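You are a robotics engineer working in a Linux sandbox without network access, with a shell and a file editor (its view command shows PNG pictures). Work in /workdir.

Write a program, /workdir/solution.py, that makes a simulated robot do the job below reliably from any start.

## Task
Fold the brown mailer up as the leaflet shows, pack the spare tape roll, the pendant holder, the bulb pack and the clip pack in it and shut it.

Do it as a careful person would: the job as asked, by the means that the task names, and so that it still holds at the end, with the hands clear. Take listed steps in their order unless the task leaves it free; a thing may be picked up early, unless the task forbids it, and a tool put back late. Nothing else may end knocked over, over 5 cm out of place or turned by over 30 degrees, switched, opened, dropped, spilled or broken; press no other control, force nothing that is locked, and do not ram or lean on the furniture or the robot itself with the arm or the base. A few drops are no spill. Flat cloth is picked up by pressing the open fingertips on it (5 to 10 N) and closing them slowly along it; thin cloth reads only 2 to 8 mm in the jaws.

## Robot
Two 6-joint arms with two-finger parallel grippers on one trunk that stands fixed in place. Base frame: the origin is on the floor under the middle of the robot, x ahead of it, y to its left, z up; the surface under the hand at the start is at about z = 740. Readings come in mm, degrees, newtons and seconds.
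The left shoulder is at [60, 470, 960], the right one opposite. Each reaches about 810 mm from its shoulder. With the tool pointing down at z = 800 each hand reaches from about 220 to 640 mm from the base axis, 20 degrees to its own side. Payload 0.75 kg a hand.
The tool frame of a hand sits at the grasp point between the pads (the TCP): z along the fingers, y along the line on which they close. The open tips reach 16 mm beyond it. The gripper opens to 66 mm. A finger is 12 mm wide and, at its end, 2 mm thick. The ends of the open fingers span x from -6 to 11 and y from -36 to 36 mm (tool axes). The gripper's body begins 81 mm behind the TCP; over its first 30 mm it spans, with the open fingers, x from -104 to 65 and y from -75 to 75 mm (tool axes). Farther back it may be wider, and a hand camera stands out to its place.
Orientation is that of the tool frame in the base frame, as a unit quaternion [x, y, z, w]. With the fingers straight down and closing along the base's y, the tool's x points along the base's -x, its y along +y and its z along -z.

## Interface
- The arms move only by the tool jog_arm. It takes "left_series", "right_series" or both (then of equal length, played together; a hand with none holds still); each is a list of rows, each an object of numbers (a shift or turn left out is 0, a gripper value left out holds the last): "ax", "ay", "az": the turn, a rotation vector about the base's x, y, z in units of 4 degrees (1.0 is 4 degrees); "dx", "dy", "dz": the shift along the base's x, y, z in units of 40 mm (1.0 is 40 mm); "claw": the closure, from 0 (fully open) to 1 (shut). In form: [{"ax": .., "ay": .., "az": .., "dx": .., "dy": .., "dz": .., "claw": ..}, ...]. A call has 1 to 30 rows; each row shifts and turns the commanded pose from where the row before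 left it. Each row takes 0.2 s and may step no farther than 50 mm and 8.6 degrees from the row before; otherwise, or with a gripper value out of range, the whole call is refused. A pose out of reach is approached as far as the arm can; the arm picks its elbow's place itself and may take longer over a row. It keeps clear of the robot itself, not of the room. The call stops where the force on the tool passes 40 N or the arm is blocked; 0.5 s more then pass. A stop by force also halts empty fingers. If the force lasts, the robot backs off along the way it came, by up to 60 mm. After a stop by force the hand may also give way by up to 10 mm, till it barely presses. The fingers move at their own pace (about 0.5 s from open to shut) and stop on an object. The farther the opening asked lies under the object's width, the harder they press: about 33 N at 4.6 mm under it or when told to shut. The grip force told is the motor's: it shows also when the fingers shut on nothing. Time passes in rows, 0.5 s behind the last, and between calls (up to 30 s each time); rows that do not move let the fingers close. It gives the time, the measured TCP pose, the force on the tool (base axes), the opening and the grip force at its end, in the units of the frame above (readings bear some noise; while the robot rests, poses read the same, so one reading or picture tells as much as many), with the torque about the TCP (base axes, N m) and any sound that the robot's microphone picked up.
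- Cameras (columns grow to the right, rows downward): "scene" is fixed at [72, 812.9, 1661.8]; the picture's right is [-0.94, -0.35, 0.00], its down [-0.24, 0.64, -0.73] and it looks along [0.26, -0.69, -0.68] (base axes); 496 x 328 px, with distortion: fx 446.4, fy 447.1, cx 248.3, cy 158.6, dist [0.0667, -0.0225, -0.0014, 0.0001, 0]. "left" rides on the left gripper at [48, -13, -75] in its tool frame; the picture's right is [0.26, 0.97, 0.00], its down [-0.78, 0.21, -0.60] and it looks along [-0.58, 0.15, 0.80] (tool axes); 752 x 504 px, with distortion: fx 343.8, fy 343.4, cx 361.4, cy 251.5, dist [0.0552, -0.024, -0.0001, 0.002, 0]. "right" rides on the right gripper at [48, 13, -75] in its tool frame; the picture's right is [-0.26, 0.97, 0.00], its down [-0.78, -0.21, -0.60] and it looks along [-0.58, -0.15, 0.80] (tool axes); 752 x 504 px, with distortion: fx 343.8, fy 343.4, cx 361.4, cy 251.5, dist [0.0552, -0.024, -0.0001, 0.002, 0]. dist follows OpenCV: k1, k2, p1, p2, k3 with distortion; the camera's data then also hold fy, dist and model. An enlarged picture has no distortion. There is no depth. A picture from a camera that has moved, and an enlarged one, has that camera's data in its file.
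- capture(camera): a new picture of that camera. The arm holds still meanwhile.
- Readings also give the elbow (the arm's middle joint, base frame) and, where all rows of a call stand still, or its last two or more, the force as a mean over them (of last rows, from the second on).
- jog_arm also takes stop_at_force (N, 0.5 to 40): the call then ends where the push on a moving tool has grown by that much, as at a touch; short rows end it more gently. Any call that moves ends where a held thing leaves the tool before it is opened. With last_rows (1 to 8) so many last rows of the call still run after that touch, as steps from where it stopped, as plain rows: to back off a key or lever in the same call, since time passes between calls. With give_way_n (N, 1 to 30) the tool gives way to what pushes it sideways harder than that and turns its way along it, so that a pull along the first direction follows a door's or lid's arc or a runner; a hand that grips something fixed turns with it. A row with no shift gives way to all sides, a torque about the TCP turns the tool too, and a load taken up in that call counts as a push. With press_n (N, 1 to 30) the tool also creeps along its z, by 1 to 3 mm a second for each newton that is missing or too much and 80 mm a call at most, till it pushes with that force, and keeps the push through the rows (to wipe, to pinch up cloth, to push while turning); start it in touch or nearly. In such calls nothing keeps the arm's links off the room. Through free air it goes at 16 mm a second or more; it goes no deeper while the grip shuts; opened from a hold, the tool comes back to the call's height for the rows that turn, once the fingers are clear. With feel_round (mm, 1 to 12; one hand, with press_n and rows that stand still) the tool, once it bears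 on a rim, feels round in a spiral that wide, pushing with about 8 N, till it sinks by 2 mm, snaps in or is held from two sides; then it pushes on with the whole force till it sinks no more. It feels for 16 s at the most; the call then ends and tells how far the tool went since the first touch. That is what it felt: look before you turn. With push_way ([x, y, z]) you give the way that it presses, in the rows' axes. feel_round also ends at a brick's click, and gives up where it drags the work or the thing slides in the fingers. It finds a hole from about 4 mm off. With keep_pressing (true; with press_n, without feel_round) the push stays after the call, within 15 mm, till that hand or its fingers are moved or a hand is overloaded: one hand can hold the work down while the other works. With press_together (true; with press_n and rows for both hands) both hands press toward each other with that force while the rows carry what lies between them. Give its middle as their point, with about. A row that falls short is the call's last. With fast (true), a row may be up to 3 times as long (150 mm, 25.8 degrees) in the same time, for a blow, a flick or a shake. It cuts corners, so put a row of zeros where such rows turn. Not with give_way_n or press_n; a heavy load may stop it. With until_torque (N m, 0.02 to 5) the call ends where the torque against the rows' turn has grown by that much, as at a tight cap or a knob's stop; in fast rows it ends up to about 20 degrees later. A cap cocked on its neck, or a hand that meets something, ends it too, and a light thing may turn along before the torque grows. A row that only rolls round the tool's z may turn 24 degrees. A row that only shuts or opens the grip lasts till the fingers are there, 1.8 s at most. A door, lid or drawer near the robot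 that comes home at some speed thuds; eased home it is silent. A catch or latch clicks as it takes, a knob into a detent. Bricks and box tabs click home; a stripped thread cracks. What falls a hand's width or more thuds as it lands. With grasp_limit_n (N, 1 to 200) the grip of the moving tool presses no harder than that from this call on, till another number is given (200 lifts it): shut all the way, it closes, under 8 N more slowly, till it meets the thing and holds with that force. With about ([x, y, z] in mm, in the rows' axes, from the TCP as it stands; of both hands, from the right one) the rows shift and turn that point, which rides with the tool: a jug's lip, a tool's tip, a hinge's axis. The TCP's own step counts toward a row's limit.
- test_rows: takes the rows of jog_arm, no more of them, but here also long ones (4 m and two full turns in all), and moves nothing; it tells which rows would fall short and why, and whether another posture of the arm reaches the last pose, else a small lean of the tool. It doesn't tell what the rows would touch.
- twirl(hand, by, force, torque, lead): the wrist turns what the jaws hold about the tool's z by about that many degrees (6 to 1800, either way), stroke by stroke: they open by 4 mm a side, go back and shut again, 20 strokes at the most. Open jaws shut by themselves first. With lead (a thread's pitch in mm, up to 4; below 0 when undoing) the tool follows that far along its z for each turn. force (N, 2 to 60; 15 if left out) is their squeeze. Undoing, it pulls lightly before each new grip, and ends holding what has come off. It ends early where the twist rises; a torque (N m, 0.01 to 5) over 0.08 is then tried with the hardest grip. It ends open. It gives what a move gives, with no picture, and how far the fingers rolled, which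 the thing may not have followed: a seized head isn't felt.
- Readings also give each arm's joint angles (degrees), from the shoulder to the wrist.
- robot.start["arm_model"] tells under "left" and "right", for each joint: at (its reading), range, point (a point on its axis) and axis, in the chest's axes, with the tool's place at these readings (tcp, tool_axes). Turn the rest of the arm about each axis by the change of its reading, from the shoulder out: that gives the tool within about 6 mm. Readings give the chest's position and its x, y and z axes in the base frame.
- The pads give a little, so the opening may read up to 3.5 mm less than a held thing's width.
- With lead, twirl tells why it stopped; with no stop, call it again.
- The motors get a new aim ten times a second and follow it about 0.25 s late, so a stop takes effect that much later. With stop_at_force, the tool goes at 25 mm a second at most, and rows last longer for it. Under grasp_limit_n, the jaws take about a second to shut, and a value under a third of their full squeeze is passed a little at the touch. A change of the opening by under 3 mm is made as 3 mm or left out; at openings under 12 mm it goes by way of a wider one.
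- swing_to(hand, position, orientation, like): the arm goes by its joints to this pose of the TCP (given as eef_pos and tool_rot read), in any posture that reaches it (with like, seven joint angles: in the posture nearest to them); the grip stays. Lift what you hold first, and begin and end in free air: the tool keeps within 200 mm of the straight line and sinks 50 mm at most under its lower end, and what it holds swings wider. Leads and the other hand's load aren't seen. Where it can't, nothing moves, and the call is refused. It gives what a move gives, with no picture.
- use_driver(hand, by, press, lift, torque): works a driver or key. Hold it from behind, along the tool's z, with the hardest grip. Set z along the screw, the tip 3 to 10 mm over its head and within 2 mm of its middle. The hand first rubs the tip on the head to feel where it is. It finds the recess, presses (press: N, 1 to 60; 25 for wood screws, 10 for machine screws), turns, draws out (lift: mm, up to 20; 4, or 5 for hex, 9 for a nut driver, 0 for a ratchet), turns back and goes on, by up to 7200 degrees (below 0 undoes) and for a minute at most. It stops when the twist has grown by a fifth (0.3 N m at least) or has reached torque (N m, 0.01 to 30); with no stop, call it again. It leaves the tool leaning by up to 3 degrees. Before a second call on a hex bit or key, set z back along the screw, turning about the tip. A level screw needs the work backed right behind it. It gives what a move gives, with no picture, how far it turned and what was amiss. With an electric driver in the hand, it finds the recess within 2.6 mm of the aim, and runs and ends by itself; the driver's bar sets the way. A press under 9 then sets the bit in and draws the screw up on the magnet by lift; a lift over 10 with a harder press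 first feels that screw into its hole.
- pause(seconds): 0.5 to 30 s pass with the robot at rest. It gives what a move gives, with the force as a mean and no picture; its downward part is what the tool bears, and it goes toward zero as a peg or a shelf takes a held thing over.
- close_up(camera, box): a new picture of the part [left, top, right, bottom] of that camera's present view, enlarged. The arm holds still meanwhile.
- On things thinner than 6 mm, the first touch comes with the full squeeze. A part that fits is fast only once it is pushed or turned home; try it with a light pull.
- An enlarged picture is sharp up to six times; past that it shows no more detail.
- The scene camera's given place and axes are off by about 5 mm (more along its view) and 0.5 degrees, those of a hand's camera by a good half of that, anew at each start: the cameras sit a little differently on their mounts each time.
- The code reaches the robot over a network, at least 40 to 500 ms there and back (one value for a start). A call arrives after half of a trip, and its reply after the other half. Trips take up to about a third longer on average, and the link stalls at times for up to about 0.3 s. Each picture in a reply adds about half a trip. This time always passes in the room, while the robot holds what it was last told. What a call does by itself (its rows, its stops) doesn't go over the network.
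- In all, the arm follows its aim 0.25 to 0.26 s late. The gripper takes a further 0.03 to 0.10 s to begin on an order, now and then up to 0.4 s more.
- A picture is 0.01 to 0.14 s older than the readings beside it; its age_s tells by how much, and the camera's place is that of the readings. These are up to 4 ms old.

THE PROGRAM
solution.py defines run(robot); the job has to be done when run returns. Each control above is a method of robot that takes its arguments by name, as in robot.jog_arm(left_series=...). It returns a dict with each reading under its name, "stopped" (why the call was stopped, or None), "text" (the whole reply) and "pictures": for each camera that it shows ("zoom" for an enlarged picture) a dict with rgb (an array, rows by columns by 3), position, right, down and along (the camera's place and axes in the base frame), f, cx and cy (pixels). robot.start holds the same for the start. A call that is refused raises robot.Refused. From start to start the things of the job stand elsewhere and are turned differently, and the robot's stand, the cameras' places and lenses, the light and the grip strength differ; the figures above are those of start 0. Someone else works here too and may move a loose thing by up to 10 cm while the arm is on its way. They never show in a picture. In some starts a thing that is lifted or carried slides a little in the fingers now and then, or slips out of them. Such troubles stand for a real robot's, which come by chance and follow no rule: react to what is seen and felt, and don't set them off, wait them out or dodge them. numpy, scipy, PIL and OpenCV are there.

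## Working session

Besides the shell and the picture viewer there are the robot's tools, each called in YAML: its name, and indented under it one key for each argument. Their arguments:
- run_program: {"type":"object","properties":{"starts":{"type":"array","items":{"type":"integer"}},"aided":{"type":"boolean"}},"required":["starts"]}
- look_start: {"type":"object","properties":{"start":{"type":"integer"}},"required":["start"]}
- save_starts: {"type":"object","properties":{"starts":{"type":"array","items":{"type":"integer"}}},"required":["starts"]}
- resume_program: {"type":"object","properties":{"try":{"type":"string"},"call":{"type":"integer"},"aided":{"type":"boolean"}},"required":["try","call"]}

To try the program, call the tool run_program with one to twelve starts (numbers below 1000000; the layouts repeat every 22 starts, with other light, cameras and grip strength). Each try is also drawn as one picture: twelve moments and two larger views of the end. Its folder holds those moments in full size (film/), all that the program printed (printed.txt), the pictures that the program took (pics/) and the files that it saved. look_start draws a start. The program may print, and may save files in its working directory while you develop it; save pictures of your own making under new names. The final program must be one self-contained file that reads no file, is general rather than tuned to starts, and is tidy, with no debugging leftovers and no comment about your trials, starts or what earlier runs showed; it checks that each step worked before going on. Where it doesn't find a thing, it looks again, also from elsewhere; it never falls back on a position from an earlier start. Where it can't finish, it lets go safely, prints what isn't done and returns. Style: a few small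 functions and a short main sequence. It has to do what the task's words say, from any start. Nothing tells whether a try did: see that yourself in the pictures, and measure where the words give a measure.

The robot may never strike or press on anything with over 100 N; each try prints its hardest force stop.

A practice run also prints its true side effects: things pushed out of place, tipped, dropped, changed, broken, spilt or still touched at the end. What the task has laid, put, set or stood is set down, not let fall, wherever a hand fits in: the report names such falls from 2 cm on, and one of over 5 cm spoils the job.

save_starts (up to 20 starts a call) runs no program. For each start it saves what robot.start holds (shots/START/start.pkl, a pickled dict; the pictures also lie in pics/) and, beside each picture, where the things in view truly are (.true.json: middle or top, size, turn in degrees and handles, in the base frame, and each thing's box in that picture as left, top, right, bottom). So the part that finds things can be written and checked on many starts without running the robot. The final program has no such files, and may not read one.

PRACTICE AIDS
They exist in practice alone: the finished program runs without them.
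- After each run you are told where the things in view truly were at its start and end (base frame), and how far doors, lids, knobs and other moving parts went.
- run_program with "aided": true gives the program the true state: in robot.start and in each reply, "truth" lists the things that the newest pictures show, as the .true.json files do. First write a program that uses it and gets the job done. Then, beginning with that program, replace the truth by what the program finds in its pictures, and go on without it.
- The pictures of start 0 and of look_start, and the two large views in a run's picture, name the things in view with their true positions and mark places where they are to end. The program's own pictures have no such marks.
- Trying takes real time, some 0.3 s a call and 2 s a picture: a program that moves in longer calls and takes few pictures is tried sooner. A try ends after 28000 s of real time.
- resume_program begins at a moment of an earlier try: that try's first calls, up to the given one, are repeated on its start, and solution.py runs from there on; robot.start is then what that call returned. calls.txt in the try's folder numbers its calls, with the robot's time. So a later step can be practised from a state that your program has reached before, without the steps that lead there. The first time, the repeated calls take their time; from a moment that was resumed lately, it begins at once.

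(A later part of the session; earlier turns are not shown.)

View /workdir/v/proof_087.png

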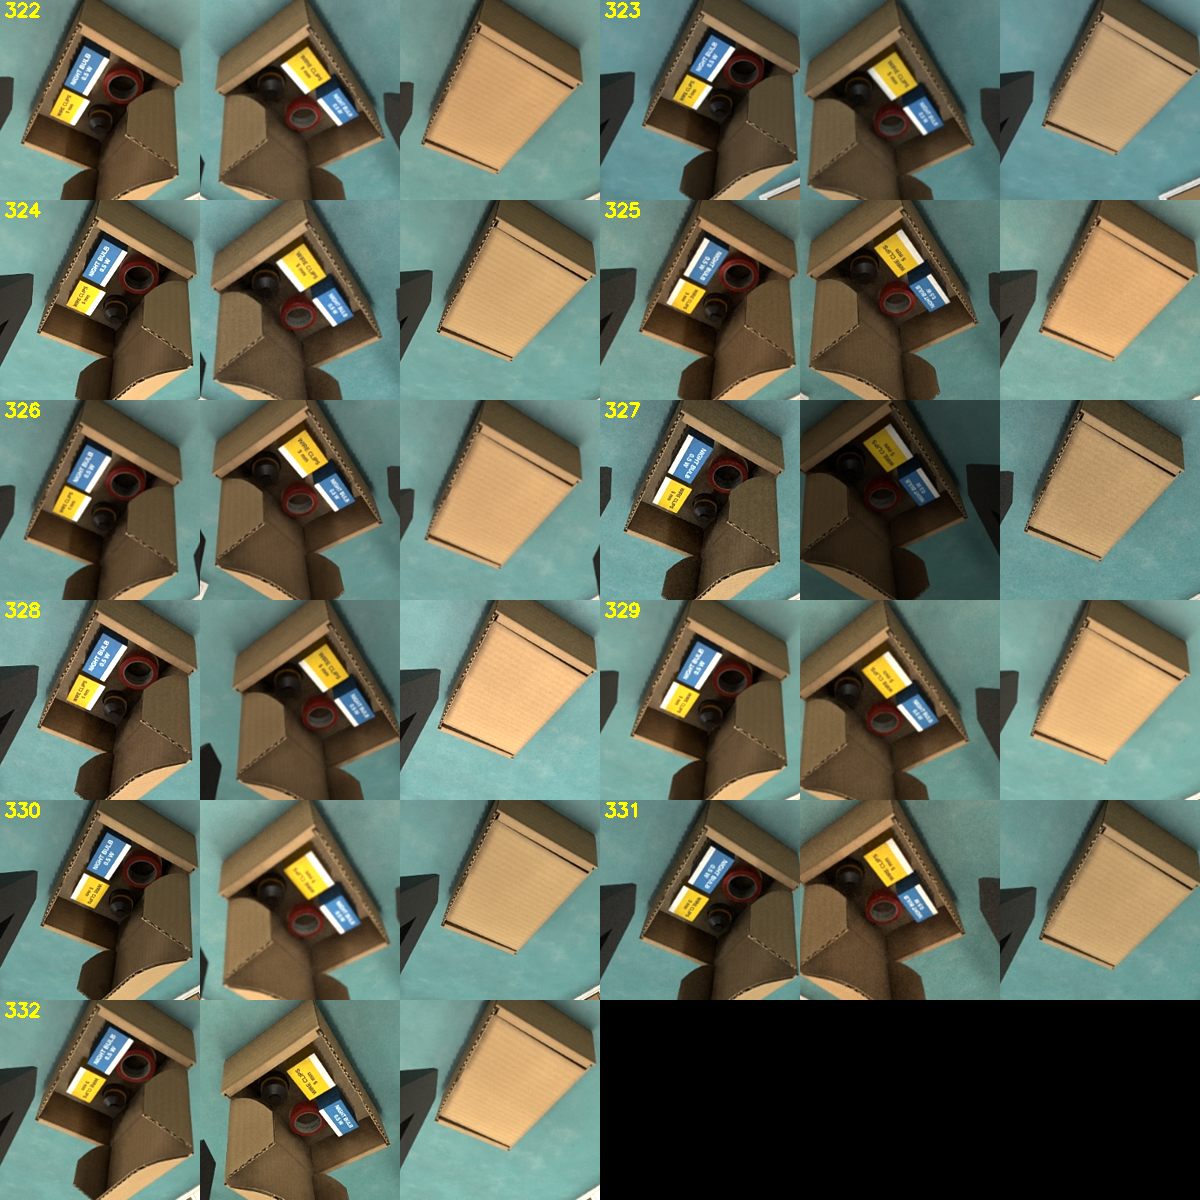

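View /workdir/runs/087_start330/film.png

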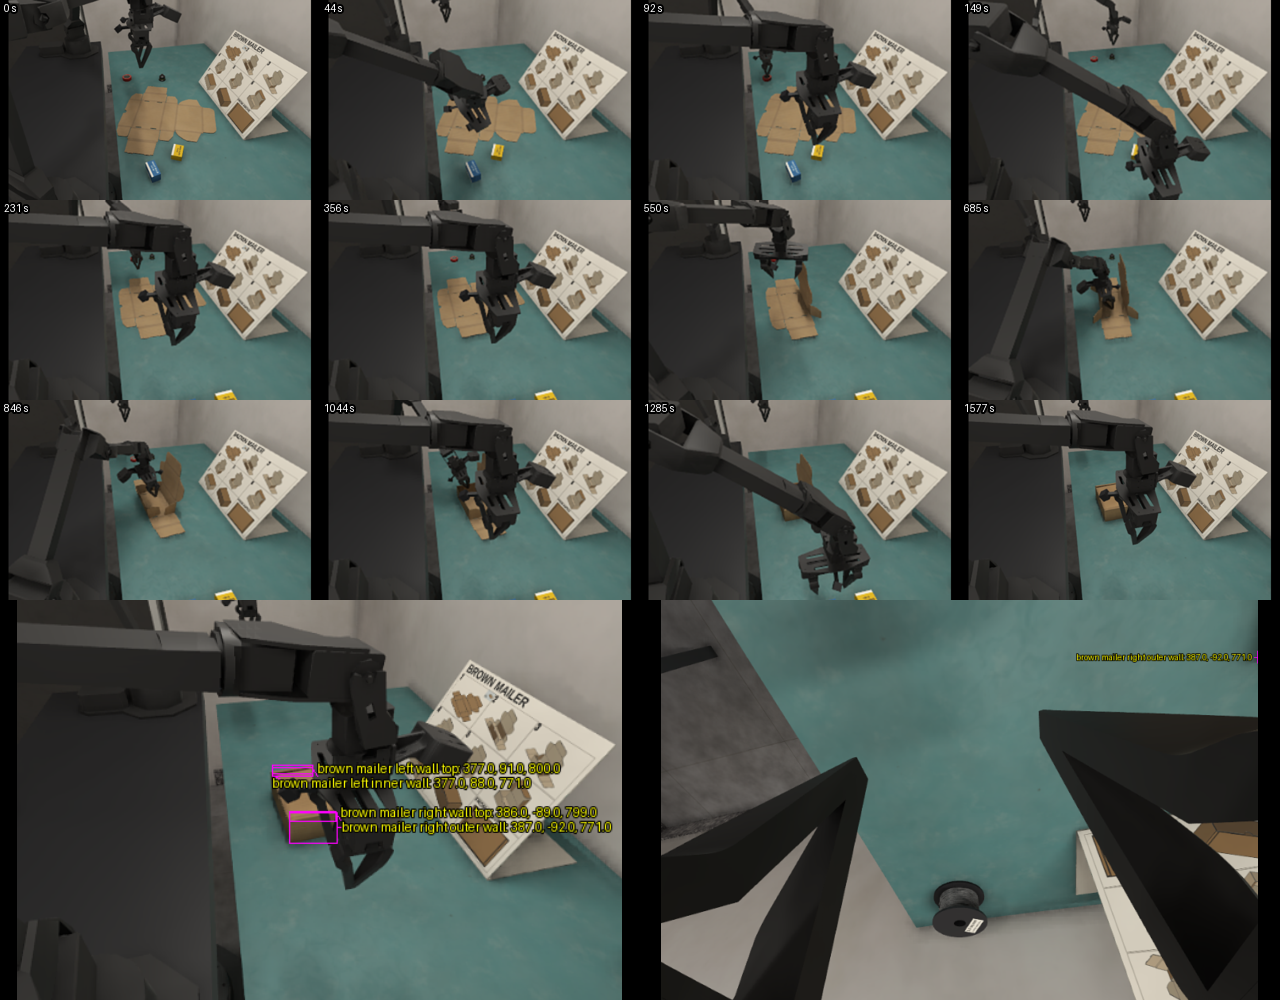

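```bash
cd /workdir && cmp solution.py final_085.py && echo same && python3 -m py_compile solution.py && grep -nE "open\(|pickle|truth|\.save|imwrite|np\.load|json|start [0-9]|trial|debug|TODO|run [0-9]{3}" solution.py | head; grep -n "print(" solution.py; grep -nE "^import|^from" solution.py; echo; sed -n 1,40p solution.py; echo ...; tail -90 solution.py; for d in runs/085_start* runs/087_start*; do echo "$d: $(tr '\n' '|' < $d/printed.txt)"; done
```

```text
same
1498:        print(f'{what}: {why}')
1753:        print('The mailer is folded, packed and shut.')
1756:        print(f'Gave up ({why}). Not done: {", ".join(todo)}.')
7:import re
8:from contextlib import suppress
10:import cv2
11:import numpy as np
12:from scipy.ndimage import binary_fill_holes, gaussian_filter, map_coordinates
13:from scipy.optimize import least_squares
14:from scipy.spatial.transform import Rotation as Rot

"""Folds a mailer up, packs four items in it and shuts it.

The hands' cameras calibrate both arms on the flat blank and then keep a model of the mailer, its place and the angle
of every crease, up to date. Card springs back, so each flap is bent well past square. Every step is checked in new
pictures and done again if need be. The main sequence is at the end. Units: mm, degrees, newtons.
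"""
import re
from contextlib import suppress

import cv2
import numpy as np
from scipy.ndimage import binary_fill_holes, gaussian_filter, map_coordinates
from scipy.optimize import least_squares
from scipy.spatial.transform import Rotation as Rot

X, Y, Z = np.eye(3)
TABLE = 740.0
TABLE_COLOUR = np.array([79, 111, 108])
TIP = np.array([2.9, 0, 16])                            # the middle of the fingertips in the tool frame
JOINTS = [0, 1, 3, 4, 5, 6]                             # the six joints that move, among the seven read
FRICTION = np.array([.18, 1.05, .5, .22, .3, .3])       # dead band of each joint, degrees
STIFFNESS = np.array([43, 265, 227, 10.4, 37, 10.4])    # of each joint, N m a radian


class Failed(Exception):
    """A step that could not be done."""


class Unreachable(Failed):
    """A move that was not even begun."""


def unit(v):
    v = np.asarray(v, float)
    return v / np.linalg.norm(v)


def rotv(v):
    return Rot.from_rotvec(v).as_matrix()

...
            unpin(rig, box, other)
        else:
            leave_side(rig, other)
        park(rig, other)

    until(rig, box, f'folding the {arm.name} side', lambda: side_done(box, arm), fold, tries=5, **ranges)
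    for _ in range(3):
        pressed = attempt(rig, f'pressing the {arm.name} side home', lambda: press_side(rig, box, arm))
        observe(rig, box)
        if pressed:
            break


def fold_tray(rig, box):
    left, right = rig.arms
    observe(rig, box)
    centre(rig, box, *FLAT_PLACE)
    for arm in rig.arms:
        lift_flap(rig, box, arm, 'inner')
    fold_wall(rig, box, 'back', FLAT_PLACE)
    fold_wall(rig, box, 'front', FRONT_PLACE)
    fold_ears(rig, box, left, right)
    fold_ears(rig, box, right, left)
    square_walls(rig, box, left, right)
    fold_side(rig, box, left, right)
    fold_side(rig, box, right, left)


def pack(rig, box, places, name):
    """Packs an item. One camera has to show it inside, after a mishap both; if not, it is looked for anew."""
    def step():
        if places[name][0] < 355 or abs(places[name][1]) < 400:
            put_aside(rig, places, name, 370)
        pack_item(rig, box, places, name)
        park(rig, *rig.arms)

    for k in range(4):
        centre(rig, box, *TRAY_PLACE)
        enough = any if attempt(rig, f'packing the {name}', step) else all
        if enough(shows_inside(pic, box, name) for pic in observe(rig, box)):
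            del places[name]
            return
        locate(rig, places, [name], k)
    raise Failed(f'packing the {name}')


def shut(rig, box):
    """Folds the tuck flap and the wings, and shuts the lid."""
    left, right = rig.arms

    def crease(arm, other, flap, least, fold):
        def step():
            centre(rig, box, *TRAY_PLACE)
            hold_side(rig, box, other, 38)
            fold(rig, box, arm)
            leave_side(rig, other)

        until(rig, box, 'folding a flap of the lid', lambda: box.angles[flap] > least, step, tries=4,
              lid=(-15, 45), **{flap: (0, 120)})

    def close():
        if box.angles['lid'] < 20:   # a lid that is half shut leaves no room to grip the wall
            centre(rig, box, *TRAY_PLACE)
        pin_side(rig, box, left)
        shut_lid(rig, box, right)
        park(rig, right)
        unpin(rig, box, left, 20)

    crease(right, left, 'tuck', 45, fold_tuck)
    crease(right, left, 'wingR', 90, fold_wing)
    crease(left, right, 'wingL', 90, fold_wing)
    until(rig, box, 'shutting the lid', lambda: box.angles['lid'] > 89.5, close, tries=4, lid=(-15, 93), tuck=(30, 120))


def run(robot):
    rig = Rig(robot)
    todo = ['folding the mailer', *(f'packing the {name}' for name in SLOTS), 'shutting the lid']
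    try:
        box = find_mailer(rig)
        places = clear_table(rig)
        fold_tray(rig, box)
        todo.pop(0)
        for name in SLOTS:
            pack(rig, box, places, name)
            todo.pop(0)
        shut(rig, box)
        print('The mailer is folded, packed and shut.')
    except Failed as why:
        retreat(rig)
        print(f'Gave up ({why}). Not done: {", ".join(todo)}.')
runs/085_start311: The mailer is folded, packed and shut.|
runs/085_start312: The mailer is folded, packed and shut.|
runs/085_start313: The mailer is folded, packed and shut.|
runs/085_start314: The mailer is folded, packed and shut.|
runs/085_start315: The mailer is folded, packed and shut.|
runs/085_start316: The mailer is folded, packed and shut.|
runs/085_start317: folding the back wall: a move was stopped: stopped in row 3 (right hand): the force on the tool passed its limit at 40 N (the readings are from after the stop); the commanded pose is now the measured one|The mailer is folded, packed and shut.|
runs/085_start318: The mailer is folded, packed and shut.|
runs/085_start319: The mailer is folded, packed and shut.|
runs/085_start320: The mailer is folded, packed and shut.|
runs/085_start321: The mailer is folded, packed and shut.|
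runs/087_start322: The mailer is folded, packed and shut.|
runs/087_start323: The mailer is folded, packed and shut.|
runs/087_start324: The mailer is folded, packed and shut.|
runs/087_start325: The mailer is folded, packed and shut.|
runs/087_start326: The mailer is folded, packed and shut.|
runs/087_start327: The mailer is folded, packed and shut.|
runs/087_start328: The mailer is folded, packed and shut.|
runs/087_start329: The mailer is folded, packed and shut.|
runs/087_start330: folding the back wall: swing_to was refused: it found no way there; nothing moved|The mailer is folded, packed and shut.|
runs/087_start331: The mailer is folded, packed and shut.|
runs/087_start332: The mailer is folded, packed and shut.|
```

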